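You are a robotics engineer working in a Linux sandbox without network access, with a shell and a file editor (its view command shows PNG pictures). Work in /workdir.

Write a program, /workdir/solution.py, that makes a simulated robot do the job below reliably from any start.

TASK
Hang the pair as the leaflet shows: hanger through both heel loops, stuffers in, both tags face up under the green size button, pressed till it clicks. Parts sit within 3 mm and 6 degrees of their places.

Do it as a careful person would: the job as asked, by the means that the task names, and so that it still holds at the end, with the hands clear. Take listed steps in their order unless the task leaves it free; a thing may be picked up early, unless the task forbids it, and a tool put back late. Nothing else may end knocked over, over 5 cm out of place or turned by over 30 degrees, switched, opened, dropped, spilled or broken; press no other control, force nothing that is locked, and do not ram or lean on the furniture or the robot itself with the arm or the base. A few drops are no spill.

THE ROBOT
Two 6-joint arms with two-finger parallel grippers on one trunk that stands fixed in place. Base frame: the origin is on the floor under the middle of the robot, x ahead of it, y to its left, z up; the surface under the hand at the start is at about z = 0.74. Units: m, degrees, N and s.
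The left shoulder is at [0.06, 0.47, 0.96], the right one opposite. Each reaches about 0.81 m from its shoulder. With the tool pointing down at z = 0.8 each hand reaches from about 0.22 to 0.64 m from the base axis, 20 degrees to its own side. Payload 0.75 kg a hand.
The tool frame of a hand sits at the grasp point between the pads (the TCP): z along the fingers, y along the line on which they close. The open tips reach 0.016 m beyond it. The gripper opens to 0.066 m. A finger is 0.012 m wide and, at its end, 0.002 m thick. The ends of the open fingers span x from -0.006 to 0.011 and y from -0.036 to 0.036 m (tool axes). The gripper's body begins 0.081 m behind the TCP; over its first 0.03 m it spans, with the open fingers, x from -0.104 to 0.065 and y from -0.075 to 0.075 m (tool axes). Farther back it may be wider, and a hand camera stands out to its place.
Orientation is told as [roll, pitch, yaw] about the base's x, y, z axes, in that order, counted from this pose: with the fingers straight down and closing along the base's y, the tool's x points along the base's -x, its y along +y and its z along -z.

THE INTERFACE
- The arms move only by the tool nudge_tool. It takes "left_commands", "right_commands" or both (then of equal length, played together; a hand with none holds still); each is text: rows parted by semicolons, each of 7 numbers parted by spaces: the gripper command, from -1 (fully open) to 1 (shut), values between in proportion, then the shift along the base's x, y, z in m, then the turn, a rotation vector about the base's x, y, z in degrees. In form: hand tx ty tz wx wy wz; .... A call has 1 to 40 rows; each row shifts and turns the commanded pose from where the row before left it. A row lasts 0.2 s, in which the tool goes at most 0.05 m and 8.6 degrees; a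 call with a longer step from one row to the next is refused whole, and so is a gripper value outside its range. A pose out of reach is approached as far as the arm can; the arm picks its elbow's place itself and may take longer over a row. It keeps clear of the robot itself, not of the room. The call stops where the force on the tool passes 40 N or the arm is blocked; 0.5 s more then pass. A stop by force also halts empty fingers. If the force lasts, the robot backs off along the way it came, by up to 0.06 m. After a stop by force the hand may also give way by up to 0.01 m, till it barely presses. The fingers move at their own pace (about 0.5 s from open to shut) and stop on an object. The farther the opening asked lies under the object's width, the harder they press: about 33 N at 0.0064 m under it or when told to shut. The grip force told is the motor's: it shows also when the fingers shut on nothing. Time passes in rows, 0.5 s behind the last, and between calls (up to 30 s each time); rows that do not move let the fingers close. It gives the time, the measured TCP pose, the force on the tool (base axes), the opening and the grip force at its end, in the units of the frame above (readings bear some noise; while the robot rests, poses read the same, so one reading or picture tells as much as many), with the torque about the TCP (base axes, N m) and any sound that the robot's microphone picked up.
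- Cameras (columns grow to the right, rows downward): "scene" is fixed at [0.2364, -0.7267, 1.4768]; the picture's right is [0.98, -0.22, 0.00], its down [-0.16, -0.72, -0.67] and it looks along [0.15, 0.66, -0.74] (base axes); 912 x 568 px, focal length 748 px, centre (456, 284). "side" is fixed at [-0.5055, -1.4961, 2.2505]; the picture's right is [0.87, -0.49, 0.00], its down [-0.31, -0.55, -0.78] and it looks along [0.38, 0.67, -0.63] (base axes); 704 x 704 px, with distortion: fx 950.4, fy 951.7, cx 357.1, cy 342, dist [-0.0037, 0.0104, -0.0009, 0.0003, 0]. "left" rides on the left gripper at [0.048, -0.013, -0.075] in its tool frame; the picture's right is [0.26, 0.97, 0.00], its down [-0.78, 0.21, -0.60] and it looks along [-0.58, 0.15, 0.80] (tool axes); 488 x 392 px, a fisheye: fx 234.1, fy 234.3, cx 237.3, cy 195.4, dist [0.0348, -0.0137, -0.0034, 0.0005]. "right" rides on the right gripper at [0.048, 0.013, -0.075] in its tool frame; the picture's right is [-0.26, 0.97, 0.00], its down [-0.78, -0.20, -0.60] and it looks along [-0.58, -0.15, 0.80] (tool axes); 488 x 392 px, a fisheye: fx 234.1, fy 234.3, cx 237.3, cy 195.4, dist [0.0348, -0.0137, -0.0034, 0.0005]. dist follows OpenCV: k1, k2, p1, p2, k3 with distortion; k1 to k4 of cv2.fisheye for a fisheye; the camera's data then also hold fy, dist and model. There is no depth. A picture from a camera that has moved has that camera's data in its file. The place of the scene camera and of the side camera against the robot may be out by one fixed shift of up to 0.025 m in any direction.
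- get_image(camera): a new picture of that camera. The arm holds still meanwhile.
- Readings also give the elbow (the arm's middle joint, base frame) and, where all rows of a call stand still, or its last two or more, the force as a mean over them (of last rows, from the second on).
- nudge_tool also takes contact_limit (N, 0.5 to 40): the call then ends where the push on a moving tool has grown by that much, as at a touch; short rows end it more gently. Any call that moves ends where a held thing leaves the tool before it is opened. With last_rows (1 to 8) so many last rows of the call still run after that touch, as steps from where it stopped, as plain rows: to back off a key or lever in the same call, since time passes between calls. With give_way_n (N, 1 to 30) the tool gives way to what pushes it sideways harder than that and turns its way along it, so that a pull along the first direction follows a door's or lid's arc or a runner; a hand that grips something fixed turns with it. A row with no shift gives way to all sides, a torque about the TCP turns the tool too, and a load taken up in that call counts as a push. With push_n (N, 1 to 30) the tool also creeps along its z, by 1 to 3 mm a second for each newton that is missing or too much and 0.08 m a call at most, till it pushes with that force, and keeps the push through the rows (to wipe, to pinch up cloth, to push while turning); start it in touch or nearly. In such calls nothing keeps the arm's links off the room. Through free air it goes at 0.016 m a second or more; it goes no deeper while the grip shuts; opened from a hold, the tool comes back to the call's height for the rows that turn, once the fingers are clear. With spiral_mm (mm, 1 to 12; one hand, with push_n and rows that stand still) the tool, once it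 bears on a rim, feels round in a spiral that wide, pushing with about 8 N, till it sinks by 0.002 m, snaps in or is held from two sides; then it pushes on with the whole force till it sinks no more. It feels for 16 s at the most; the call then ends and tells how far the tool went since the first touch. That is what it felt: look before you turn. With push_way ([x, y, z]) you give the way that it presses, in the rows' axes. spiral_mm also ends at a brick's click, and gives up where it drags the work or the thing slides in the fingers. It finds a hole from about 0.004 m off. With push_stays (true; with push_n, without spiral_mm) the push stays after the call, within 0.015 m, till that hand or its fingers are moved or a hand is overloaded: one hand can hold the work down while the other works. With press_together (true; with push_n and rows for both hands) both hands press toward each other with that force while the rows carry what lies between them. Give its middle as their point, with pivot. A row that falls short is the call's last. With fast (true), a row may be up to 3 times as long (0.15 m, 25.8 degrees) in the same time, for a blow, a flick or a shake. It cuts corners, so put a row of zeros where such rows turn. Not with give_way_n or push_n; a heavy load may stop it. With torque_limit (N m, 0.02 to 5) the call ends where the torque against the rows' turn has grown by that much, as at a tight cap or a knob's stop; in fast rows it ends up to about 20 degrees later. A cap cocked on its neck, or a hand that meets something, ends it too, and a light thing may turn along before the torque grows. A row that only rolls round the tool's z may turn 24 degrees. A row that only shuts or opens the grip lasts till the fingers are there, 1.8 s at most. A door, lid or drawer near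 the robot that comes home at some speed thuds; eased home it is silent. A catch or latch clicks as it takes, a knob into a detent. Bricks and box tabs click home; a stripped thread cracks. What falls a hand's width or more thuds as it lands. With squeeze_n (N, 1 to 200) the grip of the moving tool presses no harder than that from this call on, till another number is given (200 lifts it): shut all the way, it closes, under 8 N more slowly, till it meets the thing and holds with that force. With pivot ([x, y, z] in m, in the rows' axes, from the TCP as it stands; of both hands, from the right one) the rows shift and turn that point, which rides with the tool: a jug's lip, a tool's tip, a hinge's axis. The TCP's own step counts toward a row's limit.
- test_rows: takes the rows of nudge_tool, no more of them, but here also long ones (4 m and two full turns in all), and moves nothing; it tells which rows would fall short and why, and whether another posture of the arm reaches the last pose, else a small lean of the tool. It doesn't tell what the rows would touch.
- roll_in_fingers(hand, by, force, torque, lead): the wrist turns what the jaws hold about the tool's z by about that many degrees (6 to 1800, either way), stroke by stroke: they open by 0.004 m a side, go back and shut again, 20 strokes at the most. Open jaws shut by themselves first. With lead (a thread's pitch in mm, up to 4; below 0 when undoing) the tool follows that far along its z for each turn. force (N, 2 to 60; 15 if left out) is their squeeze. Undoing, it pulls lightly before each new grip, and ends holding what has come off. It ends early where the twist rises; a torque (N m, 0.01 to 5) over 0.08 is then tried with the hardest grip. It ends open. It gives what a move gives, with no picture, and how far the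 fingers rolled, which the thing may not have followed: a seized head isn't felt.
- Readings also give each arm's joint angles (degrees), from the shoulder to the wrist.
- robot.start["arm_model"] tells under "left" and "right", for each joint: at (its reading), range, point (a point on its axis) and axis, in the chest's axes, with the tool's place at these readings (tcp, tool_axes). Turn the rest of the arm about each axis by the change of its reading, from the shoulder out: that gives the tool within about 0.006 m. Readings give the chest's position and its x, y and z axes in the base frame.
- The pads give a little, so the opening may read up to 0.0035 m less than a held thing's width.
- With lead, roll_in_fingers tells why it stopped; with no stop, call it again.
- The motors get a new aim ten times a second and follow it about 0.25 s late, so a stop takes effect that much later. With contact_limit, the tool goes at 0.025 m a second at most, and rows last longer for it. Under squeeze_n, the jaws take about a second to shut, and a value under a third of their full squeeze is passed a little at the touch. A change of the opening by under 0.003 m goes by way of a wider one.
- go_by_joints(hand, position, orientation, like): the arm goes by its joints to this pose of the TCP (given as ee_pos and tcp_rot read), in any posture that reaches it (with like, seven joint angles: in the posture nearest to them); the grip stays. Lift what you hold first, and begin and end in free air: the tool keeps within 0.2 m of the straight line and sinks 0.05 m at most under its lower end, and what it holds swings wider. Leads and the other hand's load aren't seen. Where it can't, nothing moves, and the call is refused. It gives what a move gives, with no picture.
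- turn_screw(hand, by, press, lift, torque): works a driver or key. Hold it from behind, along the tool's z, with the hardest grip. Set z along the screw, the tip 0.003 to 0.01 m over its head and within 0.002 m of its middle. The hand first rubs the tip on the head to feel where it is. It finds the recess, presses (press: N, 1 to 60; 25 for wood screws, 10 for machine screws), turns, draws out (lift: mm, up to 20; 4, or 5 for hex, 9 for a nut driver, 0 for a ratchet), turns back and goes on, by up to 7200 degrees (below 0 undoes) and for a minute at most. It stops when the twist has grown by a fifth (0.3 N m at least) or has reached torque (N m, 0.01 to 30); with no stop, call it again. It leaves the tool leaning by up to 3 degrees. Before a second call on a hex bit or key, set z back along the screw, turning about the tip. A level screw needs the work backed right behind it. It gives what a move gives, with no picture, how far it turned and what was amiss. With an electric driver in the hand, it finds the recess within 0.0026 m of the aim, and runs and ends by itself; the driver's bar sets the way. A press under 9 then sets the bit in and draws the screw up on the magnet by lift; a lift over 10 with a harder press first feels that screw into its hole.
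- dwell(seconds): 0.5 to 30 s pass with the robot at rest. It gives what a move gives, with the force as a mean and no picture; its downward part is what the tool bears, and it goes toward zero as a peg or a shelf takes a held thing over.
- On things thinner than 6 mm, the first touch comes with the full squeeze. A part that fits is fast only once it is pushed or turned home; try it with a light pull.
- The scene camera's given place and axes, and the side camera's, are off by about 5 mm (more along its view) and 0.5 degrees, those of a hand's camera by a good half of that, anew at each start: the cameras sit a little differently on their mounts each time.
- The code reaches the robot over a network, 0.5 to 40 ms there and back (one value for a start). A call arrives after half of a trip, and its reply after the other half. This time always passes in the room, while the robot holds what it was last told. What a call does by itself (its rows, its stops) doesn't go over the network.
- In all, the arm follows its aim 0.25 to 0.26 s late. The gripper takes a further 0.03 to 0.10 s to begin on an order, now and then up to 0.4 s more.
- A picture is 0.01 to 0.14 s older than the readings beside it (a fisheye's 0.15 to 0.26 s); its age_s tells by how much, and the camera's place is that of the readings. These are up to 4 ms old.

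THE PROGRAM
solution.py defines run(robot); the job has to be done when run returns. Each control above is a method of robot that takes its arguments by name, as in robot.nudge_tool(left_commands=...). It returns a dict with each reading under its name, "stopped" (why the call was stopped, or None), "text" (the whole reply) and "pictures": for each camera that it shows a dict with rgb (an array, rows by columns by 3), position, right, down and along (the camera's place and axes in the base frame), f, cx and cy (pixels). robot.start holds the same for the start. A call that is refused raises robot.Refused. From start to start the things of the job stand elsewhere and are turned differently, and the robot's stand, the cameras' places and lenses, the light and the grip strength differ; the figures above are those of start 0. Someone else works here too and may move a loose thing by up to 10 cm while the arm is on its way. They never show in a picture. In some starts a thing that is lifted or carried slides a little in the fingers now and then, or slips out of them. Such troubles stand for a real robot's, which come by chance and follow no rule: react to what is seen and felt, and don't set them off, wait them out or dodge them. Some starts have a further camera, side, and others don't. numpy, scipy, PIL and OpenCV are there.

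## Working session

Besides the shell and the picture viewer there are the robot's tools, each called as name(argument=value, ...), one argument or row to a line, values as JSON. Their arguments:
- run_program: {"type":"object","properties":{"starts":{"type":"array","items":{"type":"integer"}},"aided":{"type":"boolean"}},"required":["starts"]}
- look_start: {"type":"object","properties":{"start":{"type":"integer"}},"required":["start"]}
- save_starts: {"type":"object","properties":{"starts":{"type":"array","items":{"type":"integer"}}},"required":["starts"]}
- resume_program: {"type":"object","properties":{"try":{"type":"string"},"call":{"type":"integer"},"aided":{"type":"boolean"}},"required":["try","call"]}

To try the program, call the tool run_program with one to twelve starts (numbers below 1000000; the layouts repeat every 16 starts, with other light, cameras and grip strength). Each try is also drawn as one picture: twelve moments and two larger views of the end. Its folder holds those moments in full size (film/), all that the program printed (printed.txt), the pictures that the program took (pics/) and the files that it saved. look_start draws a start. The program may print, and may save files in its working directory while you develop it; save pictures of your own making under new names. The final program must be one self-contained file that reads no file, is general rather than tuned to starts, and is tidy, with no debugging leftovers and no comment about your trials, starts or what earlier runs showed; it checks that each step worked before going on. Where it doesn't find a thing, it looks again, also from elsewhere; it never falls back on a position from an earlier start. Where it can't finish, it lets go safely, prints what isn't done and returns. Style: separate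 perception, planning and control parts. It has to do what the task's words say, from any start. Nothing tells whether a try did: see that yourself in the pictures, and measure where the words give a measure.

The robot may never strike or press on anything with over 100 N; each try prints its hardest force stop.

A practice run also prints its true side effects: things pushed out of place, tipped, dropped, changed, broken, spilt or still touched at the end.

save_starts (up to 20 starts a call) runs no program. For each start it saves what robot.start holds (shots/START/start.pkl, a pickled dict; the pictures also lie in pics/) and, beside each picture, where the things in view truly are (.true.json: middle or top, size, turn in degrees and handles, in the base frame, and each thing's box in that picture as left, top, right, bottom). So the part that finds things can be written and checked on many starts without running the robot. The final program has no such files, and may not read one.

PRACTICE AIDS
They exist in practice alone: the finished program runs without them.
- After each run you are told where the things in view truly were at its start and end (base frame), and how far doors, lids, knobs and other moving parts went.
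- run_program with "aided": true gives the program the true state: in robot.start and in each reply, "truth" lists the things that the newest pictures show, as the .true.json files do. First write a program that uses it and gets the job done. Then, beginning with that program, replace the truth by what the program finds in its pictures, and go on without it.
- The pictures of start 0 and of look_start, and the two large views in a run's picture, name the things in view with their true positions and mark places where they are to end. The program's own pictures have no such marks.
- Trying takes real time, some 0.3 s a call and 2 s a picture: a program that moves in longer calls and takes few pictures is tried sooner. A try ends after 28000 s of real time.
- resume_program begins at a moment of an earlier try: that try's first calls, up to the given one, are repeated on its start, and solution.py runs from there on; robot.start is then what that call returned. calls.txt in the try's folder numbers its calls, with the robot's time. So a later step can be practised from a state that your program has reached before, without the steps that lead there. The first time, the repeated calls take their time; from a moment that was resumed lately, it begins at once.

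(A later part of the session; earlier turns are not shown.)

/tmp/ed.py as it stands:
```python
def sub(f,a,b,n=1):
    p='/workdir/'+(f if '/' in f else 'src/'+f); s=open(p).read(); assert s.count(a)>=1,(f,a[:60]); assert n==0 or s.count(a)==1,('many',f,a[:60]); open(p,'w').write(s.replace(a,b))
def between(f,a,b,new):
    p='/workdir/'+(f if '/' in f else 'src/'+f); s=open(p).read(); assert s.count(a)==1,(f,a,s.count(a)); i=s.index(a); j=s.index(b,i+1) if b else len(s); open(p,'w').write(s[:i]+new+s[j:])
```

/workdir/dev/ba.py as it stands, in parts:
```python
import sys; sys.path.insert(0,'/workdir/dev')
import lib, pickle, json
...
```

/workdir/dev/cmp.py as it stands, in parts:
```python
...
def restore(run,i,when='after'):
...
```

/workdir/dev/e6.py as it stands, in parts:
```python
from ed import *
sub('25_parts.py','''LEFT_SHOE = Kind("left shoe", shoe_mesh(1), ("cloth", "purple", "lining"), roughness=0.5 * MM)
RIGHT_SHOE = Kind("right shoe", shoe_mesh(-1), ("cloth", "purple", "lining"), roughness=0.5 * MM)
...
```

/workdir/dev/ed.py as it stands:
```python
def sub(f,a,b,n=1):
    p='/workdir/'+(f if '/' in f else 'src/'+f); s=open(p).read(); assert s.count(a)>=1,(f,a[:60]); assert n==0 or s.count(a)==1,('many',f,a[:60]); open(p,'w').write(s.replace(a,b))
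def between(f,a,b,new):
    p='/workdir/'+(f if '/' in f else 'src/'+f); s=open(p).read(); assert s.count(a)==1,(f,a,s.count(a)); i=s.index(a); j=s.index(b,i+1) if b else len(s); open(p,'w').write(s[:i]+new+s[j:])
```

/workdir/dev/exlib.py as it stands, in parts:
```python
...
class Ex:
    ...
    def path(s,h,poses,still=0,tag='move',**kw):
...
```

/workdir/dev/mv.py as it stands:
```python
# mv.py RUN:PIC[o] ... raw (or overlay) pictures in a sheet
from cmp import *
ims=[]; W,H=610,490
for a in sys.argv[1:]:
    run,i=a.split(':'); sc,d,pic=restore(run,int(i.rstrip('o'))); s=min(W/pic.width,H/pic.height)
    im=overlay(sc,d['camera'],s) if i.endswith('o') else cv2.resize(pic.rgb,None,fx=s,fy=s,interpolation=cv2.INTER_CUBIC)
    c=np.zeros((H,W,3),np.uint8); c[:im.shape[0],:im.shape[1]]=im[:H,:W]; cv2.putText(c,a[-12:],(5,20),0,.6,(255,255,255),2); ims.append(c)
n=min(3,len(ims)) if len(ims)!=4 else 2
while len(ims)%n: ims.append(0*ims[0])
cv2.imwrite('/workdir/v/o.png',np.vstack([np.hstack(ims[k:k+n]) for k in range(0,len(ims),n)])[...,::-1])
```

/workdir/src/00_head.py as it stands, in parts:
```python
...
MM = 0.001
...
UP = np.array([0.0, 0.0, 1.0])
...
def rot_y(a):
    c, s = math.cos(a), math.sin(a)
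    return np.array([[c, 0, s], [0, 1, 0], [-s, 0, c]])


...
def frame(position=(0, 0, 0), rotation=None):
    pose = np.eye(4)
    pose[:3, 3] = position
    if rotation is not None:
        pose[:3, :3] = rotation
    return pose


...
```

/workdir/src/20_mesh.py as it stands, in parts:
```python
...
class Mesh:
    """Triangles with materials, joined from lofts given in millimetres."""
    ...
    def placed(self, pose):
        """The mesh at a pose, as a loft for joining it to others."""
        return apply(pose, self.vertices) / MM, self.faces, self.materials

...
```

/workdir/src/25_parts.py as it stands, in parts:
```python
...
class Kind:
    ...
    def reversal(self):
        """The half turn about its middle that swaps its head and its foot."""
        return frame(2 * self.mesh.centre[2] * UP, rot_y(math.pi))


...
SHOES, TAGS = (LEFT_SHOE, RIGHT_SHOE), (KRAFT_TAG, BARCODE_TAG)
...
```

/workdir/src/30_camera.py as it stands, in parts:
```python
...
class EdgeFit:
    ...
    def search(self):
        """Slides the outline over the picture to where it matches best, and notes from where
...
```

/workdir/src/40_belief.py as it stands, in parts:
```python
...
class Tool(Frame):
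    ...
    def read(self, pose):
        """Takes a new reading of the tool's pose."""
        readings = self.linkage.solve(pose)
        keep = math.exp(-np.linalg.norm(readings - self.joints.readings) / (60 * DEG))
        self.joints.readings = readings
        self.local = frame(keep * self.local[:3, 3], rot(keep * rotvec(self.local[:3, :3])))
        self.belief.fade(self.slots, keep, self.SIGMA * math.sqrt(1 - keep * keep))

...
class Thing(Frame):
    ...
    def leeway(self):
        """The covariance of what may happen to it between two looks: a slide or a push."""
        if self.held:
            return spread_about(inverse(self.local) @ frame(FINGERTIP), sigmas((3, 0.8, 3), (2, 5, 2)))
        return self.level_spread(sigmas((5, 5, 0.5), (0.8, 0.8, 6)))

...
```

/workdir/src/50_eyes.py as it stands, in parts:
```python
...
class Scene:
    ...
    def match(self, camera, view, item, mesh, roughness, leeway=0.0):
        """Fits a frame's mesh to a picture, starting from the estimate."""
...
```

```bash
cd /workdir/dev && cat > /tmp/e.py <<'EOF'
import sys; sys.path.insert(0,'/workdir/dev')
from ed import *
sub('25_parts.py','''        """The half turn about its middle that swaps its head and its foot."""
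        return frame(2 * self.mesh.centre[2] * UP, rot_y(math.pi))
''','''        """The half turn about its middle that swaps its head and its foot, or a tag's hole and tail."""
        return frame(self.mesh.centre, (rot_z if self in TAGS else rot_y)(math.pi)) @ frame(-self.mesh.centre)
''')
EOF
python /tmp/e.py; cat > we.py <<'EOF'
from cmp import *
import re,os
for run in sys.argv[1:]:
    L=open(f'/workdir/runs/{run}/log.txt').read().split('\n')
    for k,l in enumerate(L):
        m=re.search(r'CARRY (kraft tag|barcode tag) (\w+)',l)
        if not m: continue
        n=0; out=[]
        for l2 in L[k+1:]:
            if 'CARRY' in l2 or 'SHUT' in l2.upper() or 'SETBACK' in l2: break
            p=re.search(r'pic (\d+) call \d+ '+m.group(2),l2)
            if not p: continue
            sc,d,pic=restore(run,int(p.group(1)))
            t=[t for t in sc.things if t.name==m.group(1)][0]
            if t.held or not t.found: break
            view,kind=sc.view(d['camera'],[t]),t.kind
            fits=[sc.match(d['camera'],view,t,mesh,0.15*MM,0.02*t.leeway()).fit for mesh in (kind.mesh,Mesh([kind.mesh.placed(kind.reversal())]))]
            out.append('%s: %.1f/%.1f (%.2f/%d %.2f/%d)'%(p.group(1),*((f.score-.3)*f.count for f in fits),fits[0].score,fits[0].count,fits[1].score,fits[1].count))
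            n+=1
            if n==3: break
        print(run,l[:7],m.group(1),l.split('from')[1].split('to')[0],' | '.join(out),flush=True)
EOF
python we.py 043_start2003 043_start2002 043_start2008 043_start2009 043_start2010 043_start2013 041_start2000 041_start2001 041_start2006 041_start2009 041_start2012 036_start1044
```

```text
043_start2003  424.6  kraft tag  [324.  37. 762.] 14  121: 99.2/47.6 (0.68/260 0.48/260) | 124: 112.6/47.1 (0.73/260 0.48/260) | 125: 111.2/42.2 (0.73/260 0.46/260)
043_start2003  464.9  barcode tag  [339. -26. 762.] 14  133: 91.2/50.0 (0.65/260 0.49/260) | 134: 99.5/49.9 (0.68/260 0.49/260) | 135: 93.0/44.8 (0.66/260 0.47/260)
043_start2003  508.4  barcode tag  [ 351. -159.  832.] -100  146: 31.7/86.8 (0.46/201 0.70/215) | 147: 38.0/104.7 (0.45/248 0.70/260) | 148: -39.7/-37.2 (0.15/260 0.16/260)
043_start2003  535.0  barcode tag  [ 344. -170.  823.] -97  152: 11.9/-30.5 (0.36/185 0.16/225) | 153: -7.1/-41.7 (0.27/229 0.14/260) | 154: -41.2/-49.1 (0.14/260 0.11/260)
043_start2003  550.2  barcode tag  [ 316. -130.  809.] 94  158: 10.7/18.4 (0.37/148 0.47/109) | 159: -2.1/2.8 (0.28/104 0.32/124) | 160: -12.5/-7.2 (0.23/180 0.24/131)
043_start2003  621.3  barcode tag  [ 316. -128.  809.] 91  173: 0.8/8.5 (0.30/162 0.36/138) | 174: -1.5/5.9 (0.29/187 0.34/161) | 175: -1.6/6.6 (0.29/195 0.34/162)
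043_start2003  699.7  kraft tag  [ 351. -146.  814.] -105  188: 32.9/17.3 (0.50/161 0.40/172) | 189: 20.1/8.7 (0.41/184 0.34/199) | 190: 7.6/2.9 (0.34/197 0.31/212)
043_start2003  747.2  barcode tag  [ 338. -183.  817.] -78  198: 31.6/-20.8 (0.50/157 0.19/183) | 199: 36.3/-28.7 (0.48/202 0.18/237) | 200: 23.3/-30.9 (0.42/201 0.18/260)
043_start2003  763.3  barcode tag  [ 341. -183.  816.] -73  202: 13.3/-19.9 (0.39/144 0.17/151) | 203: -9.9/-16.3 (0.26/260 0.24/260) | 206: -35.5/-43.1 (0.16/260 0.13/260)
043_start2003  788.4  barcode tag  [ 337. -192.  815.] -72  213: 22.0/-10.0 (0.44/157 0.23/141) | 214: 26.7/-12.9 (0.48/152 0.20/134) | 215: 26.3/-16.0 (0.46/164 0.19/145)
043_start2003  814.6  barcode tag  [ 333. -178.  814.] -72  218: 12.6/-21.4 (0.38/159 0.16/150) | 219: 19.1/-27.3 (0.39/202 0.16/192) | 220: 17.2/-30.9 (0.38/223 0.16/216)
043_start2002  454.2  kraft tag  [450. 201. 762.] -7  116: 105.1/51.9 (0.70/260 0.50/260) | 117: 104.3/44.2 (0.70/260 0.47/260) | 118: 103.8/44.5 (0.70/260 0.47/260)
043_start2002  506.3  barcode tag  [441. 137. 762.] -7  126: 111.9/63.0 (0.73/260 0.54/260) | 127: 111.6/63.2 (0.73/260 0.54/260) | 128: 106.5/58.0 (0.71/260 0.52/260)
043_start2002  551.2  barcode tag  [438. 152. 763.] 43  139: 118.2/64.8 (0.75/260 0.55/260) | 140: 120.7/66.4 (0.76/260 0.56/260) | 141: 117.7/60.3 (0.75/260 0.53/260)
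043_start2008  407.0  kraft tag  [360. 273. 762.] 2  107: 80.5/36.5 (0.61/260 0.44/260) | 108: 90.2/38.8 (0.65/260 0.45/260) | 109: 94.9/36.6 (0.67/260 0.44/260)
043_start2008  452.7  kraft tag  [372. 116. 740.] -40  120: 110.7/55.1 (0.73/260 0.51/260) | 121: 108.7/49.0 (0.72/260 0.49/260) | 122: 104.2/43.6 (0.70/260 0.47/260)
043_start2008  485.9  barcode tag  [362. 208. 762.] 2  130: 111.1/56.4 (0.73/260 0.52/260) | 131: 117.7/51.1 (0.75/260 0.50/260) | 132: 111.8/48.4 (0.73/260 0.49/260)
043_start2009  525.3  kraft tag  [403. 169. 762.] -1  128: 90.9/25.0 (0.65/260 0.40/260) | 129: 108.7/40.4 (0.72/260 0.46/260) | 130: 102.4/32.4 (0.69/260 0.42/260)
043_start2009  569.9  kraft tag  [399. 170. 763.] 47  141: 99.4/35.7 (0.68/260 0.44/260) | 142: 99.0/28.7 (0.68/260 0.41/260) | 143: 102.3/22.8 (0.69/260 0.39/260)
043_start2009  601.6  kraft tag  [403. 170. 762.] -2  151: 93.8/45.8 (0.66/260 0.48/260) | 152: 86.7/32.8 (0.63/260 0.43/260) | 153: 86.3/34.5 (0.63/260 0.43/260)
043_start2009  638.4  barcode tag  [401. 104. 762.] -1  163: 97.5/43.7 (0.68/260 0.47/260) | 164: 87.4/51.4 (0.64/260 0.50/260) | 165: 74.1/35.8 (0.59/260 0.44/260)
043_start2010  446.7  kraft tag  [386. 238. 762.] 5  107: 80.7/42.4 (0.61/260 0.46/260) | 108: 83.6/38.4 (0.62/260 0.45/260) | 109: 74.3/32.8 (0.59/260 0.43/260)
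043_start2010  494.4  kraft tag  [412.  13. 740.] -68  120: 62.2/1.3 (0.57/229 0.31/238) | 121: 86.1/6.8 (0.63/260 0.33/260) | 122: 92.0/13.3 (0.65/260 0.35/260)
043_start2010  578.1  kraft tag  [402.  28. 742.] -71  139: 92.0/38.4 (0.65/260 0.45/260) | 140: 91.7/37.2 (0.65/260 0.44/260) | 141: 80.8/17.5 (0.61/260 0.37/260)
043_start2010  615.2  barcode tag  [392. 173. 762.] 5  149: 119.2/58.4 (0.76/260 0.52/260) | 150: 105.2/67.6 (0.70/260 0.56/260) | 151: 99.5/57.5 (0.68/260 0.52/260)
043_start2013  627.9  kraft tag  [388. 143. 762.] -20  148: 84.9/42.4 (0.63/260 0.46/260) | 149: 88.6/37.6 (0.64/260 0.44/260) | 150: 85.7/31.2 (0.63/260 0.42/260)
043_start2013  670.0  barcode tag  [367.  82. 762.] -19  158: 128.1/70.1 (0.79/260 0.57/260) | 159: 130.1/70.7 (0.80/260 0.57/260) | 160: 127.5/70.6 (0.79/260 0.57/260)
043_start2013  699.0  barcode tag  [363. 100. 762.] 41  168: 105.9/54.9 (0.71/260 0.51/260) | 169: 108.5/63.4 (0.72/260 0.54/260) | 170: 105.9/65.4 (0.71/260 0.55/260)
043_start2013  745.8  barcode tag  [402. -41. 816.] 76  181: 94.1/46.3 (0.66/260 0.48/260) | 182: 88.2/38.4 (0.64/260 0.45/260) | 183: 87.1/36.2 (0.63/260 0.44/260)
041_start2000  389.1  kraft tag  [318. 212. 762.] -8  112: 101.8/50.3 (0.69/260 0.49/260) | 113: 109.3/49.5 (0.72/260 0.49/260) | 114: 103.8/38.7 (0.70/260 0.45/260)
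041_start2000  432.6  kraft tag  [356. 125. 746.] -22  125: 78.9/30.8 (0.60/260 0.42/260) | 126: 84.2/31.1 (0.62/260 0.42/260) | 127: 90.4/25.8 (0.65/260 0.40/260)
041_start2000  474.6  barcode tag  [311. 147. 762.] -8  135: 101.7/49.6 (0.69/260 0.49/260) | 136: 106.3/50.4 (0.71/260 0.49/260) | 137: 96.8/42.0 (0.67/260 0.46/260)
041_start2001  417.2  kraft tag  [396. 197. 762.] 9  112: 75.8/19.7 (0.59/260 0.38/260) | 113: 80.1/15.9 (0.61/260 0.36/260) | 114: 80.9/11.4 (0.61/260 0.34/260)
041_start2001  464.9  kraft tag  [381. 182. 762.] 64  125: 1.7/-21.1 (0.31/260 0.22/260) | 127: 47.1/8.4 (0.48/260 0.33/260) | 128: 68.7/18.3 (0.56/260 0.37/260)
041_start2001  501.2  barcode tag  [406. 132. 762.] 9  138: 99.2/43.2 (0.68/260 0.47/260) | 139: 109.4/48.4 (0.72/260 0.49/260) | 140: 113.9/51.3 (0.74/260 0.50/260)
041_start2006  314.7  kraft tag  [304. 168. 762.] -11  95: 90.1/25.3 (0.65/260 0.40/260) | 96: 73.6/-0.1 (0.58/260 0.30/260) | 97: 73.8/-4.7 (0.58/260 0.28/260)
041_start2006  361.3  kraft tag  [307. 166. 761.] -5  109: 95.1/42.1 (0.67/260 0.46/260) | 110: 106.4/44.8 (0.71/260 0.47/260) | 111: 107.6/39.7 (0.71/260 0.45/260)
041_start2006  391.7  barcode tag  [292. 104. 762.] -11  119: 81.4/32.3 (0.61/260 0.42/260) | 120: 80.9/39.4 (0.61/260 0.45/260) | 121: 81.4/42.6 (0.61/260 0.46/260)
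041_start2009  545.6  kraft tag  [401. 170. 762.] -1  140: 97.2/46.2 (0.67/260 0.48/260) | 141: 89.0/35.2 (0.64/260 0.44/260) | 142: 86.0/28.6 (0.63/260 0.41/260)
041_start2009  589.9  barcode tag  [396. 102. 763.] 1  153: 62.0/50.8 (0.59/214 0.56/192) | 154: 83.4/60.8 (0.71/204 0.62/191) | 155: 70.7/51.3 (0.70/177 0.64/153)
041_start2009  635.6  barcode tag  [398. 170. 762.] -1  166: 42.2/35.6 (0.66/117 0.60/119) | 167: 56.5/43.5 (0.67/152 0.59/151) | 168: 59.0/44.2 (0.65/168 0.57/166)
041_start2009  702.3  kraft tag  [389.  85. 759.] -62  184: 38.7/-12.5 (0.45/260 0.25/260) | 185: 43.5/-16.2 (0.47/260 0.24/260) | 186: 35.0/-19.3 (0.43/260 0.23/260)
041_start2009  760.2  kraft tag  [397.  67. 764.] -61  192: 23.8/-16.4 (0.39/260 0.24/260) | 194: 31.1/-11.1 (0.42/260 0.26/260) | 195: -65.0/-66.1 (0.05/260 0.05/260)
041_start2009  794.4  barcode tag  [401. -59. 813.] 0  199: 0.7/-5.0 (0.31/111 0.27/191) | 201: -5.8/-5.5 (0.25/124 0.27/166)
041_start2009  821.3  kraft tag  [392.  54. 745.] -73  207: 27.5/-16.4 (0.41/260 0.24/260) | 208: 34.8/-15.1 (0.43/260 0.24/260) | 209: -14.6/-55.6 (0.24/260 0.09/260)
041_start2012  503.8  kraft tag  [388.  99. 762.] -1  127: 87.3/42.6 (0.64/260 0.46/260) | 128: 91.6/44.4 (0.65/260 0.47/260) | 130: 95.2/47.3 (0.67/260 0.48/260)
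041_start2012  555.5  kraft tag  [375. 116. 762.] 64  142: 107.8/46.3 (0.71/260 0.48/260) | 143: 102.1/36.2 (0.69/260 0.44/260) | 144: 98.4/31.8 (0.68/260 0.42/260)
041_start2012  592.2  barcode tag  [384.  29. 762.] -7  153: 113.9/61.7 (0.74/260 0.54/260) | 154: 116.1/64.3 (0.75/260 0.55/260) | 155: 120.1/72.1 (0.76/260 0.58/260)
036_start1044  307.1  kraft tag  [330. 139. 762.] 14  85: 102.7/47.7 (0.69/260 0.48/260) | 86: 93.2/36.6 (0.66/260 0.44/260) | 87: 80.6/22.8 (0.61/260 0.39/260)
036_start1044  353.5  kraft tag  [ 344. -133.  816.] -32  94: 82.9/40.9 (0.62/260 0.46/260) | 95: 87.0/39.9 (0.63/260 0.45/260) | 96: 87.0/39.4 (0.63/260 0.45/260)
036_start1044  388.8  barcode tag  [346.  76. 762.] 14  104: 108.6/51.8 (0.72/260 0.50/260) | 105: 107.9/59.5 (0.72/260 0.53/260) | 106: 90.7/58.1 (0.65/260 0.52/260)
```

```bash
cd /workdir/dev && python mv.py 043_start2003:198o 043_start2003:218o 043_start2003:220o 043_start2003:226o 043_start2003:158o 043_start2003:173o; sed -n 575,600p ../runs/043_start2003/log.txt | cut -c1-220;  sed -n 630,746p ../runs/043_start2003/log.txt | grep -v "steer\|in hand" | cut -c1-200
```

```text
 671.9     push 6 [-0.   -0.28 -0.49] [-0.    0.1   0.22] [-0.2, -0.2, 20.0]
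 678.2   shut 12 gap 38.2 9.9
 678.2   pic 179 call 458 right 0.3s *bar:0.51/68/2 han:0.57/199/9 jig:0.52/260/7 rig:0.45/260/3 res:0.57/64/1 lef:0.45/44/1 kra:-0.02/126/2!! stu:0.42/34/2
 678.2      in hand [-3.09 -0.4   0.26] [-1.2  -9.71  1.14] gap 38.2
 681.0     mv r n3 25.0mm err [-2.7  0.6 -8.2] [-0.6  0.9  0.2] dq [ 0.   -3.15 -1.2  -0.45  4.34  0.58] qe [ 0.24  1.28 -0.13  0.35 -0.1  -0.14] trim [0.61 0.12 1.12 0.24] el 114 F [-2.1, -3.7, 3.8]
 681.0   BRINGFAIL the barcode tag has slipped
 681.0 SETBACK barcode tag : the barcode tag has slipped
 681.0 UNLOAD barcode tag
 682.0   shut 12 gap 0.2 6.7
 686.0     mv r n6 50.0mm err [-3.   1.1 -7. ] [-0.1  0.8 -0.1] dq [-0.   -5.54 -3.33 -0.66  8.85  0.96] qe [ 0.19  0.83  0.33  0.66 -0.54 -0.14] trim [0.34 0.06 1.04 0.22] el 111 F [-3.2, -2.5, 1.9]
 687.0   pic 180 call 466 right 0.3s han:0.42/203/1 jig:0.55/260/3 res:0.63/216/1 rig:0.48/260/1 lef:0.43/146/1 kra:0.02/222/8!! stu:0.30/24/0 stu:-0.42/1/0!
 687.0   pic 181 call 467 scene 0.3s res:0.71/39/0 lef:0.52/260/0 rig:0.42/127/0 jig:0.66/221/0 han:0.48/116/0 stu:0.19/15/0! kra:0.29/116/6 stu:-0.42/1/0! yel:0.46/21/0 red:0.56/21/0 gre:0.47/29/0
 687.0   pic 182 call 468 side 0.2s res:0.40/211/0 rig:0.49/260/1 lef:0.49/260/1 jig:0.49/224/0 han:0.41/172/1 stu:0.30/32/0 stu:0.45/31/0 kra:0.34/142/3 gre:0.58/32/0 yel:0.45/23/0 red:0.38/22/0
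 687.0   discover barcode tag ['right', 'scene', 'side'] True [ 333. -176.  816.] -110 tilt 23
 696.1     mv r n5 40.0mm err [-1.8  0.2 -4.6] [-0.3  0.5 -0. ] dq [-0.   -3.62 -3.6  -0.43  7.2   0.73] qe [ 0.15  0.51  0.23  0.18 -0.19  0.06] trim [ 0.11 -0.01  0.97  0.2 ] el 108 F [-5.8, -4.3, -4.7]
 699.7     mv r n12 248.7mm err [-1.2  1.3 -0.7] [-0.2  0.1  0.4] dq [ 9.   -9.    9.   -4.43  9.    9.  ] qe [ 0.28  0.36 -0.14  0.1  -0.02 -0.14] trim [-0.05  0.    0.92  0.24] el 122 F [1.0, -1.8, -2.5]
 699.7   pic 183 call 471 scene 0.2s res:0.71/41/0 lef:0.53/260/0 rig:0.39/223/0 jig:0.63/228/0 han:0.50/111/0 stu:0.18/15/0! kra:0.38/89/0 bar:0.28/74/5 stu:0.43/14/1 yel:0.47/21/0 red:0.56/21/0 gre:0.44/29/0
 699.7   pic 184 call 472 side 0.3s res:0.42/213/1 rig:0.50/260/1 lef:0.50/260/1 jig:0.48/213/0 han:0.50/125/0 stu:0.30/32/0 stu:0.47/31/0 bar:0.33/90/3 kra:0.54/102/1 gre:0.56/32/0 yel:0.45/23/0 red:0.38/22/0
 699.7   pic 185 call 473 scene 0.4s res:0.69/44/0 jig:0.64/231/0 yel:0.46/21/0 red:0.56/21/0 *lef:0.53/260/0 *rig:0.39/219/0 *han:0.50/113/0 *stu:0.19/15/0! *kra:0.40/89/0 *bar:0.36/70/2 *stu:0.38/14/1 *gre:0.44/29/0
 699.7      hanger [ 0.48  0.18 69.35] -2.0
 699.7   pic 186 call 474 side 0.3s res:0.42/214/1 jig:0.48/217/0 yel:0.46/23/0 red:0.38/22/0 *rig:0.50/260/1 *lef:0.49/260/1 *han:0.52/127/0 *stu:0.30/32/0 *stu:0.47/31/0 *bar:0.34/91/2 *kra:0.55/97/0 *gre:0.53/32/0
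 699.7      hanger [ 0.48  0.18 69.35] -2.1
 699.7   pic 187 call 475 scene 0.3s res:0.69/44/0 lef:0.54/260/0 rig:0.39/221/0 jig:0.63/232/0 han:0.51/115/0 stu:0.18/15/0! kra:0.40/88/0 bar:0.38/65/1 stu:0.42/14/1 yel:0.46/21/0 red:0.56/21/0 gre:0.46/29/0
 699.7 CARRY kraft tag right final tip [-36.   0.   2.] lean 0b roll 0 cost 10.2 from [ 351. -146.  814.] -105 to [ 351. -147.  814.] -90 call 475
 706.8     mv r n16 335.8mm err [-1.6 -0.9 -7.2] [-0.6  0.7  0.2] dq [-9.    9.   -9.   -1.23 -9.   -9.  ] qe [ 0.04  0.86  0.03  0.13  0.04 -0.24] trim [-0.13  0.    0.65  0.24] el 86 F [1.1, 1.1, 1.2]
 706.8   pic 188 call 478 right 0.2s han:0.60/254/0 jig:0.45/241/2 res:0.57/67/0 rig:0.43/260/1 lef:0.50/205/1 bar:0.26/235/6! stu:0.51/28/0 stu:-0.24/5/0! *kra:0.45/160/2
 739.1   shut 12 gap 39.3 10.3
 739.1   REFIND True
 744.2     mv r n3 18.0mm err [-0.3 -0.1 -0.2] [-0.2  0.1  0.1] dq [-0.42  1.58  0.78  0.84 -2.34 -0.86] qe [ 0.03  0.11 -0.13 -0.03  0.23 -0.09] trim [-0.26 -0.06  0.12  0.21] el 76 F [4.0, 7.3, 1.3]
 744.2   pic 195 call 503 right 0.2s *kra:0.59/196/1 han:0.62/247/0 jig:0.51/204/1 res:0.64/108/1 lef:0.42/215/1 rig:0.41/202/1 bar:0.04/240/3!! stu:-0.17/11/0! stu:-0.19/9/0!
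 744.2   brought kraft tag 0.8 mm 0.1 1.0 deg [-0.18 -0.09  1.03] el 76
 747.2     mv r n3 19.3mm err [ 0.5  1.  -0.1] [ 0.2 -0.2  0. ] dq [ 0.   -1.64 -0.99  0.05  2.62 -0.25] qe [ 0.03  0.02 -0.07 -0.02 -0.24  0.01] trim [-0.27 -0.04  0.11  0.22] el 75 F [-0.4, 0.3, -3.
 747.2   pic 196 call 506 right 0.4s han:0.62/235/1 jig:0.47/217/1 res:0.65/123/0 lef:0.41/225/1 rig:0.41/239/1 bar:0.31/204/16 stu:0.29/18/0 stu:0.54/18/0 *kra:0.54/235/1
 747.2 PLACED kraft tag 0.5 mm 0.2 0.4 deg [-0.36 -0.    0.47]
 747.2   pic 197 call 507 scene 0.2s res:0.65/44/0 lef:0.61/76/0 jig:0.66/190/0 han:0.34/27/0 kra:0.53/32/0 bar:0.39/40/1 yel:0.45/21/0 red:0.56/21/0 gre:0.42/29/0
 747.2 CARRY barcode tag right final tip [-41.   0.  -3.] lean 20b roll 0 cost 4.2 from [ 338. -183.  817.] -78 to [ 350. -147.  815.] 90 call 507
 750.3     mv r n5 58.6mm err [1.2 1.1 0.7] [ 0.  -0.1  0.2] dq [ 1.54 -9.    9.   -6.01 -9.   -0.5 ] qe [-0.04  0.14 -0.37 -0.04  0.12 -0.26] trim [-0.33 -0.    0.09  0.33] el 100 F [1.0, 0.4, -1.9]
 750.3   pic 198 call 509 right 0.2s han:0.58/194/0 jig:0.42/260/1 res:0.61/193/1 rig:0.48/260/0 lef:0.48/224/2 kra:0.52/174/0 stu:0.53/30/0 stu:-0.23/6/0! *bar:0.45/154/4
 752.9     mv r n6 33.2mm err [ 0.1  0.1 -0.9] [-0.3  0.2 -0. ] dq [ 0.26  2.44  3.53 -1.39 -6.38 -2.23] qe [-0.    0.3  -0.3   0.04  0.34 -0.07] trim [-0.37  0.02 -0.04  0.42] el 103 F [-1.8, -3.4, -
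 752.9   pic 199 call 511 right 0.3s han:0.55/204/0 jig:0.42/260/1 res:0.66/238/0 rig:0.45/260/1 lef:0.47/169/0 kra:0.50/170/0 stu:0.56/29/0 stu:-0.16/13/0! *bar:0.42/204/2
 755.0     mv r n3 14.6mm err [-0.4 -1.  -0.1] [-0.1  0.1 -0.2] dq [-0.03  1.05  1.68 -0.53 -3.54  0.29] qe [-0.06 -0.07  0.12  0.09  0.11  0.08] trim [-0.36  0.01 -0.01  0.38] el 105 F [-4.0, -8.6, -
 756.3     mv r n1 1.0mm err [-0.1  0.5  0.2] [ 0.1 -0.   0.1] dq [ 0.06  0.    0.   -0.11 -0.27 -0.06] qe [ 0.05 -0.03  0.01  0.   -0.09 -0.03] trim [-0.36  0.01 -0.01  0.38] el 105 F [-1.1, -2.8, -2
 756.3   pic 200 call 514 right 0.3s han:0.54/209/0 jig:0.46/260/3 rig:0.47/256/0 res:0.66/237/0 lef:0.45/154/0 kra:0.48/152/0 stu:0.51/27/0 stu:-0.16/13/0! *bar:0.39/211/2
 760.2   shut 12 gap 0.0 25.8
 761.2 SETBACK barcode tag : the grip on the barcode tag is amiss
 763.3     mv r n5 40.0mm err [0.8 1.3 1.2] [ 0.2 -0.1 -0.1] dq [ 0.   -4.15 -2.39  1.09  6.38 -1.8 ] qe [ 0.02  0.03 -0.31 -0.02  0.07  0.08] trim [-0.38  0.1  -0.02  0.41] el 102 F [3.3, 6.0, -0.3]
 763.3   pic 201 call 518 scene 0.2s res:0.64/44/0 lef:0.55/260/1 rig:0.38/105/0 jig:0.66/186/0 han:0.18/52/1! stu:0.38/16/1 kra:0.60/18/0 bar:0.21/28/8! stu:-0.42/1/0! yel:0.48/21/0 red:0.56/21/0 gre
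 763.3 CARRY barcode tag right final tip [-41.   0.  -3.] lean 20c roll 0 cost 4.5 from [ 341. -183.  816.] -73 to [ 350. -147.  815.] 90 call 518
 766.7     mv r n9 14.2mm err [-1.4 -0.4  0.4] [-0.2 -0.1  0.1] dq [-9.   -7.93  9.    9.   -9.   -9.  ] qe [ 0.16 -0.27  0.19 -0.4  -0.07  0.38] trim [-0.26  0.09  0.02  0.35] el 122 F [1.0, 0.2, -2.
 766.7   pic 202 call 520 right 0.2s han:0.37/169/2 jig:0.57/125/5 rig:0.26/52/2 lef:0.45/197/3 res:0.66/147/0 kra:0.55/130/1 stu:0.39/15/0 stu:0.57/35/1 *bar:0.35/144/5
 769.3     mv r n6 34.4mm err [-0.3 -0.4 -0.2] [ 0.   0.3 -0.4] dq [-1.11  3.82  3.13  8.12 -2.93 -9.  ] qe [-0.03 -0.04  0.13  0.15 -0.03  0.26] trim [-0.25  0.07  0.04  0.32] el 125 F [1.1, 0.1, -2.
 769.3   pic 203 call 522 right 0.8s han:0.55/151/3 jig:0.57/247/3 rig:0.36/112/2 lef:0.44/205/2 res:0.61/119/1 kra:0.58/105/1 stu:0.52/28/2 stu:0.52/35/0 *bar:0.17/260/13!!
 769.3   pic 204 call 523 scene 0.2s res:0.71/44/0 lef:0.51/260/1 rig:0.43/201/2 jig:0.67/219/0 han:0.40/120/1 stu:0.25/15/0! kra:0.31/114/0 stu:0.43/14/1 bar:0.20/58/4! yel:0.47/21/0 red:0.56/21/0 gr
 769.3   pic 205 call 524 side 0.2s res:0.43/201/0 rig:0.49/260/1 lef:0.46/260/1 jig:0.47/147/0 han:0.47/101/0 stu:0.36/33/0 stu:0.44/32/0 bar:0.28/43/2 kra:0.60/83/0 gre:0.56/32/0 yel:0.45/23/0 red:0
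 772.4     mv r n3 15.8mm err [-1.1  0.2  1.3] [-0.1 -0.1  0.2] dq [ 0.2   2.43  0.37  3.36 -1.69 -3.91] qe [ 0.17 -0.31  0.07 -0.52  0.02  0.49] trim [-0.21  0.07  0.18  0.3 ] el 126 F [0.7, 0.1, 1.1
 773.7     mv r n1 1.7mm err [-0.3  1.3  1.5] [ 0.2 -0.2 -0. ] dq [-0.17  0.29  0.    0.71 -0.07 -0.68] qe [ 0.19 -0.22  0.06  0.38 -0.15 -0.22] trim [-0.18  0.07  0.28  0.3 ] el 126 F [5.4, 2.2, 3.0]
 775.9     mv r n1 1.8mm err [-0.3  1.2  1.1] [ 0.3 -0.2  0.1] dq [ 0.07  0.    0.   -0.93 -0.33  0.97] qe [ 0.09 -0.1   0.05  0.57  0.01 -0.59] trim [-0.18  0.07  0.28  0.3 ] el 126 F [0.9, 0.3, -1.6
 777.2     mv r n1 1.9mm err [0.6 0.3 0.6] [ 0.2 -0.2  0.1] dq [-0.35  0.28  0.    0.28  0.37 -0.46] qe [-0.06 -0.01 -0.08  0.16  0.09 -0.35] trim [-0.18  0.07  0.28  0.3 ] el 126 F [1.8, 0.7, -0.5]
 777.2   pic 206 call 530 right 0.3s han:0.50/147/7 jig:0.61/256/2 rig:0.38/117/1 lef:0.43/192/3 res:0.61/115/3 kra:0.53/49/2 stu:0.53/26/0 stu:0.50/35/1 *bar:0.09/260/8!!
 777.2   pic 207 call 531 scene 0.3s res:0.70/44/0 lef:0.51/260/1 rig:0.44/195/1 jig:0.65/216/0 han:0.42/112/1 stu:0.19/14/0! kra:0.30/111/1 bar:0.28/63/4 stu:0.45/14/1 yel:0.48/21/0 red:0.56/21/0 gre
 779.2     mv r n1 0.7mm err [ 0.4 -0.5 -0.6] [-0.1 -0.1 -0.1] dq [-0.93  0.45  0.    1.92  1.85 -2.72] qe [-0.03  0.05  0.02 -0.06 -0.17 -0.  ] trim [-0.18  0.07  0.26  0.3 ] el 126 F [1.5, 0.4, -0.4
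 779.2   pic 208 call 533 right 0.4s han:0.51/147/5 jig:0.63/260/1 rig:0.39/121/0 lef:0.44/181/2 res:0.61/100/2 kra:0.53/37/0 stu:0.56/24/1 stu:0.51/34/0 *bar:0.04/260/2!!
 779.2   pic 209 call 534 scene 0.2s res:0.70/44/0 lef:0.52/260/1 rig:0.44/197/1 jig:0.65/216/0 han:0.42/113/1 stu:0.18/14/0! kra:0.30/111/1 bar:0.29/62/2 stu:0.47/14/1 yel:0.46/21/0 red:0.52/21/0 gre
 781.2     mv r n1 1.3mm err [ 0.3 -0.2 -0.1] [-0.   0.  -0.2] dq [-0.17  0.    0.    0.31  0.64 -0.69] qe [-0.01 -0.02  0.03  0.04 -0.12  0.12] trim [-0.18  0.07  0.26  0.3 ] el 126 F [3.1, 1.6, -0.4
 781.2   pic 210 call 536 right 0.3s han:0.55/147/4 jig:0.63/260/1 rig:0.37/115/1 lef:0.44/185/2 res:0.61/99/1 kra:0.55/45/0 stu:0.54/25/0 stu:0.50/34/0 *bar:0.05/260/2!!
 781.2   pic 211 call 537 scene 0.2s res:0.70/44/0 lef:0.51/260/1 rig:0.44/197/1 jig:0.65/215/0 han:0.41/113/1 stu:0.19/14/0! kra:0.29/112/1 bar:0.32/60/1 stu:0.46/14/1 yel:0.47/21/0 red:0.56/21/0 gre
 785.3   shut 12 gap 0.0 0.0
 786.3 SETBACK barcode tag : the grip on the barcode tag is amiss
 788.4     mv r n5 40.0mm err [0.9 0.3 0.2] [ 0.1 -0.2  0.1] dq [-0.   -6.06 -1.51 -8.95  3.51  9.  ] qe [-0.05  0.07 -0.11  0.15 -0.03 -0.36] trim [-0.22  0.1   0.25  0.31] el 124 F [3.0, 4.6, -0.6]
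 788.4   pic 212 call 541 scene 0.2s res:0.71/44/0 lef:0.52/260/1 rig:0.44/210/1 jig:0.66/223/0 han:0.41/122/1 stu:0.14/14/0! kra:0.29/115/1 bar:0.34/68/1 stu:0.46/14/0 yel:0.47/21/0 red:0.56/21/0 gre
 788.4 CARRY barcode tag right final tip [-41.   0.  -3.] lean 30c roll 0 cost 7.0 from [ 337. -192.  815.] -72 to [ 350. -147.  815.] 90 call 541
 799.5     mv r n41 9.7mm err [-0.1 -0.5 -1.7] [-0.2  0.3 -0.1] dq [ 9.    8.05 -9.   -9.    9.    9.  ] qe [-0.09  0.25 -0.03  0.14  0.07 -0.07] trim [-0.25  0.1   0.14  0.31] el 101 F [4.5, 8.0, 0.7
 799.5   pic 213 call 545 right 0.2s han:0.39/232/5 jig:0.48/255/2 lef:0.45/243/2 rig:0.33/210/2 kra:0.48/260/4 stu:0.35/33/0 stu:-0.23/6/0! *bar:0.39/165/16
 802.1     mv r n6 32.9mm err [-1.3 -1.9 -2.1] [-0.4  0.3  0. ] dq [-0.03  3.52  0.36  2.62 -5.49 -0.95] qe [ 0.03  0.14  0.26 -0.02  0.12  0.01] trim [-0.27  0.08  0.08  0.23] el 101 F [-1.9, -2.1, -
 803.5     mv r n1 2.9mm err [ 0.6 -0.3  0.4] [ 0.1 -0.1 -0.2] dq [-0.   -0.28  0.   -0.09 -0.46  0.07] qe [-0.07 -0.07  0.04 -0.06 -0.06  0.14] trim [-0.24  0.08  0.09  0.23] el 101 F [0.2, 0.2, -0.8
 803.5   pic 214 call 548 right 0.3s han:0.40/117/5 jig:0.52/260/11 lef:0.43/260/1 rig:0.34/77/2 kra:0.48/260/3 stu:0.37/25/0 *bar:0.42/154/11
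 805.5     mv r n3 16.7mm err [-0.7 -0.6 -0.2] [ 0.  -0.2 -0.1] dq [ 0.32  2.79 -0.81 -0.4  -0.21  0.28] qe [ 0.12 -0.17  0.37 -0.27 -0.27  0.38] trim [-0.21 -0.03  0.17  0.2 ] el 101 F [-0.8, -2.3, -
 805.5   pic 215 call 550 right 0.2s han:0.34/111/5 jig:0.54/260/8 lef:0.41/260/3 rig:0.21/29/2! kra:0.52/260/3 stu:0.39/19/1 *bar:0.41/164/10
 807.2     mv r n1 2.6mm err [-0.8 -0.3 -0.4] [-0.   0.2 -0. ] dq [ 0.82  1.64 -2.23 -1.15  2.92  0.54] qe [ 0.   -0.01  0.09  0.16  0.03 -0.08] trim [-0.21 -0.06  0.17  0.19] el 99 F [-4.4, -6.8, -4.
 807.2   pic 216 call 552 right 0.6s han:0.34/107/5 jig:0.53/260/7 lef:0.41/260/5 rig:0.17/24/1! kra:0.53/260/3 stu:0.36/24/1 *bar:0.35/175/7
 811.5   shut 12 gap 0.0 18.4
 812.5 SETBACK barcode tag : the grip on the barcode tag is amiss
 814.6     mv r n5 40.0mm err [0.7 1.2 0.3] [ 0.3 -0.1 -0.1] dq [ 0.   -3.92 -2.32  0.77  6.04 -1.75] qe [-0.03  0.06 -0.19  0.06 -0.12  0.11] trim [-0.24  0.    0.16  0.21] el 96 F [6.3, 10.4, 0.3]
 814.6   pic 217 call 556 scene 0.2s res:0.67/43/0 lef:0.55/260/2 rig:0.43/114/0 jig:0.65/187/0 han:0.44/35/0 stu:0.32/14/0 kra:0.44/78/0 bar:0.48/16/0 yel:0.47/21/0 red:0.56/21/0 gre:0.44/29/0
 814.6 CARRY barcode tag right final tip [-41.   0.  -3.] lean 40b roll 0 cost 5.5 from [ 333. -178.  814.] -72 to [ 351. -147.  815.] 90 call 556
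 823.9     mv r n34 8.0mm err [ 0.1  0.1 -1.5] [-0.1  0.1 -0.1] dq [ 3.86  5.97 -8.19 -6.09  9.   -9.  ] qe [-0.04  0.27 -0.13  0.09  0.03  0.04] trim [-0.28  0.06  0.03  0.22] el 88 F [4.9, 7.4, 0.2]
 823.9   pic 218 call 559 right 0.3s han:0.55/137/2 jig:0.47/237/3 res:0.59/209/1 rig:0.42/260/2 lef:0.46/185/2 kra:0.58/175/2 stu:0.46/22/0 stu:-0.20/8/0! *bar:0.33/159/8
 826.6     mv r n6 32.6mm err [-0.2 -0.9  0.3] [-0.1  0.  -0. ] dq [-0.39  2.84  2.17 -0.56 -4.09  1.44] qe [-0.02 -0.09  0.12 -0.03  0.11  0.  ] trim [-0.27  0.05  0.07  0.19] el 90 F [-2.1, -2.6, -2
 826.6   pic 219 call 561 right 0.3s han:0.55/150/2 jig:0.45/260/2 res:0.64/174/1 rig:0.43/260/2 lef:0.47/146/1 kra:0.52/205/2 stu:0.49/22/0 stu:-0.23/6/0! *bar:0.33/193/6
 828.6     mv r n3 16.4mm err [-0.1 -0.3  0.7] [0.1 0.  0.1] dq [ 0.01  2.38 -0.49 -0.1  -0.92  0.61] qe [-0.04 -0.19  0.16  0.05 -0.08 -0.12] trim [-0.24 -0.    0.16  0.17] el 90 F [-0.8, -2.4, -0.8]
 828.6   pic 220 call 563 right 0.3s han:0.54/161/2 jig:0.45/260/2 res:0.62/160/1 rig:0.42/260/2 lef:0.44/140/1 kra:0.51/184/1 stu:0.41/26/0 stu:-0.21/7/0! *bar:0.33/226/12
 830.3     mv r n1 2.3mm err [-0.3  0.1 -1.2] [-0.1 -0.  -0. ] dq [-0.07  0.28  0.   -0.08 -0.22 -0.16] qe [ 0.07  0.17 -0.   -0.07 -0.04  0.16] trim [-0.26 -0.    0.08  0.17] el 90 F [3.7, 6.2, -2.1]
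 830.3   pic 221 call 565 right 0.3s han:0.52/164/3 jig:0.44/260/3 res:0.58/157/1 rig:0.42/260/3 lef:0.44/138/2 kra:0.49/191/0 stu:0.46/26/1 stu:-0.23/6/0! *bar:0.35/225/10
 832.1   shut 12 gap 39.6 9.6
 832.1   pic 222 call 567 right 0.3s *bar:0.42/201/5 han:0.52/179/2 jig:0.46/260/2 res:0.59/158/1 rig:0.44/260/2 lef:0.43/140/2 kra:0.48/181/0 stu:0.44/25/0 stu:-0.21/7/0!
 834.2     mv r n3 25.0mm err [ 0.5  0.8 -0.4] [ 0.2 -0.1 -0.2] dq [ 0.   -2.51 -1.    0.33  3.29 -1.29] qe [-0.01  0.11 -0.15  0.01 -0.09  0.24] trim [-0.32  0.04  0.07  0.18] el 88 F [5.5, 12.1, -0.
 834.2   pic 223 call 569 right 0.2s *bar:0.36/250/1 han:0.52/140/2 jig:0.40/186/3 res:0.58/177/0 rig:0.41/260/0 lef:0.48/155/1 kra:0.41/140/0 stu:0.44/23/0 stu:-0.17/11/0!
 846.1     mv r n45 72.5mm err [-0.4 -0.5  0.1] [-0.  -0.1  0.3] dq [-9. -9.  9.  9. -9.  9.] qe [-0.05 -0.08  0.08 -0.05  0.06 -0.28] trim [-0.31  0.04  0.1   0.17] el 123 F [0.7, 1.0, -1.4]
 846.1   pic 224 call 573 right 0.3s *bar:0.35/260/2 han:0.49/194/1 jig:0.28/205/1 rig:0.43/125/0 lef:0.43/260/3 res:0.57/48/1 kra:0.32/80/0 stu:0.58/34/1 stu:0.33/17/0
 848.5     mv r n4 18.8mm err [-0.6  0.1 -0.6] [-0.1 -0.   0.3] dq [ 0.21  2.06  2.17  5.5  -4.31 -6.19] qe [ 0.04  0.08  0.02 -0.02  0.04 -0.28] trim [-0.32  0.03  0.06  0.16] el 125 F [2.9, 3.7, -1.
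 849.8     mv r n1 0.8mm err [0.2 0.4 0.6] [ 0.2 -0.2  0.2] dq [-0.12  0.    0.    0.4   0.02 -0.13] qe [-0.02 -0.06  0.03  0.33 -0.02 -0.55] trim [-0.32  0.03  0.06  0.16] el 125 F [1.2, 1.9, -1.1]
 849.8   pic 225 call 576 right 0.3s *bar:0.35/260/2 han:0.54/200/0 jig:0.29/233/1 rig:0.42/122/0 lef:0.42/235/1 res:0.57/41/1 kra:0.39/108/0 stu:0.59/40/0 stu:-0.17/11/0!
 851.5     mv r n1 3.8mm err [ 0.4 -0.7 -0.9] [-0.   0.1  0. ] dq [ 3.53 -1.58  0.   -9.   -3.79  9.  ] qe [-0.17  0.15 -0.    0.17  0.07 -0.3 ] trim [-0.39  0.03  0.04  0.16] el 125 F [-0.8, 0.4, -1.
 852.9     mv r n1 1.0mm err [0.2 1.  0.9] [ 0.3 -0.1  0.1] dq [-0.01  0.    0.    0.31 -0.24 -0.31] qe [ 0.01 -0.05 -0.04  0.46  0.03 -0.46] trim [-0.39  0.03  0.04  0.16] el 125 F [-1.3, 0.6, -1.4]
 854.2     mv r n1 1.1mm err [ 0.2 -0.6 -0.1] [-0.1 -0.1  0. ] dq [ 0.12  0.    0.   -0.83 -0.07  0.92] qe [-0.04 -0.02  0.03 -0.17 -0.05  0.03] trim [-0.39  0.03  0.04  0.16] el 125 F [-1.1, -0.7, -2
 855.6     mv r n1 0.5mm err [0.8 0.6 0.6] [ 0.2 -0.1 -0.3] dq [ 0.06  0.    0.    0.13 -0.03  0.03] qe [ 0.   -0.03 -0.01  0.39 -0.19 -0.11] trim [-0.39  0.03  0.04  0.16] el 125 F [1.1, 0.2, -0.8]
 856.9     mv r n1 1.1mm err [0.6 0.5 0.3] [ 0.1 -0.1 -0.3] dq [ 0.07  0.    0.   -0.54  0.15  0.32] qe [ 0.05 -0.01 -0.02  0.09 -0.19  0.17] trim [-0.39  0.03  0.04  0.16] el 125 F [3.6, 1.8, -2.2]
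 858.3     mv r n1 0.8mm err [-0.3  0.4  0.3] [0.1 0.  0.1] dq [-0.03  0.    0.   -0.24  0.19 -0.  ] qe [-0.   -0.02  0.02  0.28  0.07 -0.32] trim [-0.39  0.03  0.04  0.16] el 125 F [4.3, 2.5, 0.9]
 858.3   pic 226 call 583 right 0.3s *bar:0.34/260/1 han:0.54/235/0 jig:0.36/226/1 rig:0.43/150/1 lef:0.44/220/2 res:0.57/37/0 kra:0.36/120/0 stu:0.58/46/0 stu:-0.21/7/0!
 860.0     mv r n1 0.8mm err [-0.2  0.5  0. ] [ 0.  -0.1  0.2] dq [ 0.13  0.    0.   -0.72 -0.28  0.2 ] qe [ 0.09 -0.    0.03  0.11 -0.09 -0.24] trim [-0.39  0.03  0.04  0.16] el 125 F [4.7, 4.2, -1.0
 861.3     mv r n1 0.6mm err [0.1 0.3 0.2] [-0.  -0.1  0.1] dq [-0.1   0.    0.    0.01  0.04  0.12] qe [ 0.05 -0.01 -0.03 -0.07 -0.03 -0.  ] trim [-0.39  0.03  0.04  0.16] el 125 F [2.1, 2.2, -1.1]
 862.7     mv r n1 0.3mm err [-0.1  0.1  0. ] [ 0.   0.1 -0. ] dq [-0.01  0.    0.   -0.14  0.04  0.24] qe [-0.03  0.01 -0.02  0.09  0.09 -0.05] trim [-0.39  0.03  0.04  0.16] el 125 F [1.5, 0.3, -0.2
 864.0     mv r n1 0.2mm err [-0.   0.5  0.4] [ 0.2 -0.   0. ] dq [ 0.01  0.    0.   -0.08 -0.05  0.02] qe [ 0.01 -0.02  0.    0.28  0.01 -0.25] trim [-0.39  0.03  0.04  0.16] el 125 F [5.7, 3.2, -1.0
 865.4     mv r n1 0.6mm err [ 0.3 -0.5 -0. ] [-0.1 -0.1  0.1] dq [ 0.03  0.    0.   -0.38 -0.03  0.38] qe [-0.03 -0.01 -0.02 -0.23 -0.01  0.02] trim [-0.39  0.03  0.04  0.16] el 125 F [0.6, 0.6, -1.6
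 865.4   pic 227 call 589 right 0.3s *bar:0.34/257/0 han:0.57/244/0 jig:0.36/227/2 rig:0.42/156/1 lef:0.42/216/1 res:0.56/34/1 kra:0.33/124/0 stu:0.61/45/0 stu:-0.21/7/0!
 867.5     mv r n3 16.9mm err [-0.7  0.2  0.7] [ 0.  -0.1  0.1] dq [ 0.5   2.9  -0.76 -1.15 -1.04  0.62] qe [ 0.09 -0.19  0.11 -0.04 -0.   -0.  ] trim [-0.39  0.03  0.04  0.16] el 124 F [-6.4, -3.5, -
 868.8     mv r n1 0.6mm err [0.5 0.6 0.2] [-0.  -0.1 -0.3] dq [ 0.18  0.    0.   -0.67 -0.38  0.96] qe [ 0.12 -0.01 -0.05 -0.16 -0.23  0.49] trim [-0.39  0.03  0.04  0.16] el 124 F [-1.8, -0.3, -3.1]
 870.2     mv r n1 0.8mm err [0.2 0.3 0.4] [-0.1 -0.2  0.1] dq [-0.07  0.    0.   -0.15  0.26 -0.14] qe [ 0.11 -0.06 -0.02 -0.3  -0.14  0.21] trim [-0.39  0.03  0.04  0.16] el 124 F [-1.6, 0.4, -0.6]
 870.2   pic 228 call 593 right 0.3s *bar:0.43/243/1 han:0.56/260/2 jig:0.39/249/1 rig:0.37/164/1 lef:0.46/161/3 res:0.52/27/0 kra:0.37/178/2 stu:0.57/57/0 stu:-0.42/1/0!
 870.2   brought barcode tag 1.4 mm 0.6 0.6 deg [-0.76 -0.27  0.97] el 124
 872.8     mv r n2 17.5mm err [ 1.  -0.7  0. ] [-0.1 -0.4 -0.1] dq [-0.   -2.59 -0.7  -3.42  2.61  3.97] qe [-0.02 -0.07  0.08 -0.27 -0.34  0.1 ] trim [-0.35  0.01  0.05  0.15] el 124 F [-0.9, -1.6, -
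 872.8   pic 229 call 596 right 0.3s han:0.55/260/1 jig:0.38/243/2 rig:0.43/161/1 lef:0.43/210/1 res:0.54/33/0 kra:0.40/208/1 stu:0.59/38/0 stu:-0.24/5/0! *bar:0.39/230/2
 872.8 PLACED barcode tag 0.8 mm 0.5 0.2 deg [-0.56 -0.23  0.25]
 872.8   pic 230 call 597 scene 0.2s res:0.72/42/0 lef:0.51/260/1 rig:0.41/225/0 jig:0.61/212/0 han:0.55/128/0 stu:0.19/14/0! kra:0.42/100/0 stu:0.44/14/0 bar:0.48/99/1 yel:0.47/21/0 red:0.56/21/0 gre
 872.8 CARRY green button left final tip [0. 0. 8.] lean 35c roll 0 cost 5.3 from [509. 100. 740.] -3 to [ 351. -146.  816.] -60 call 597
```

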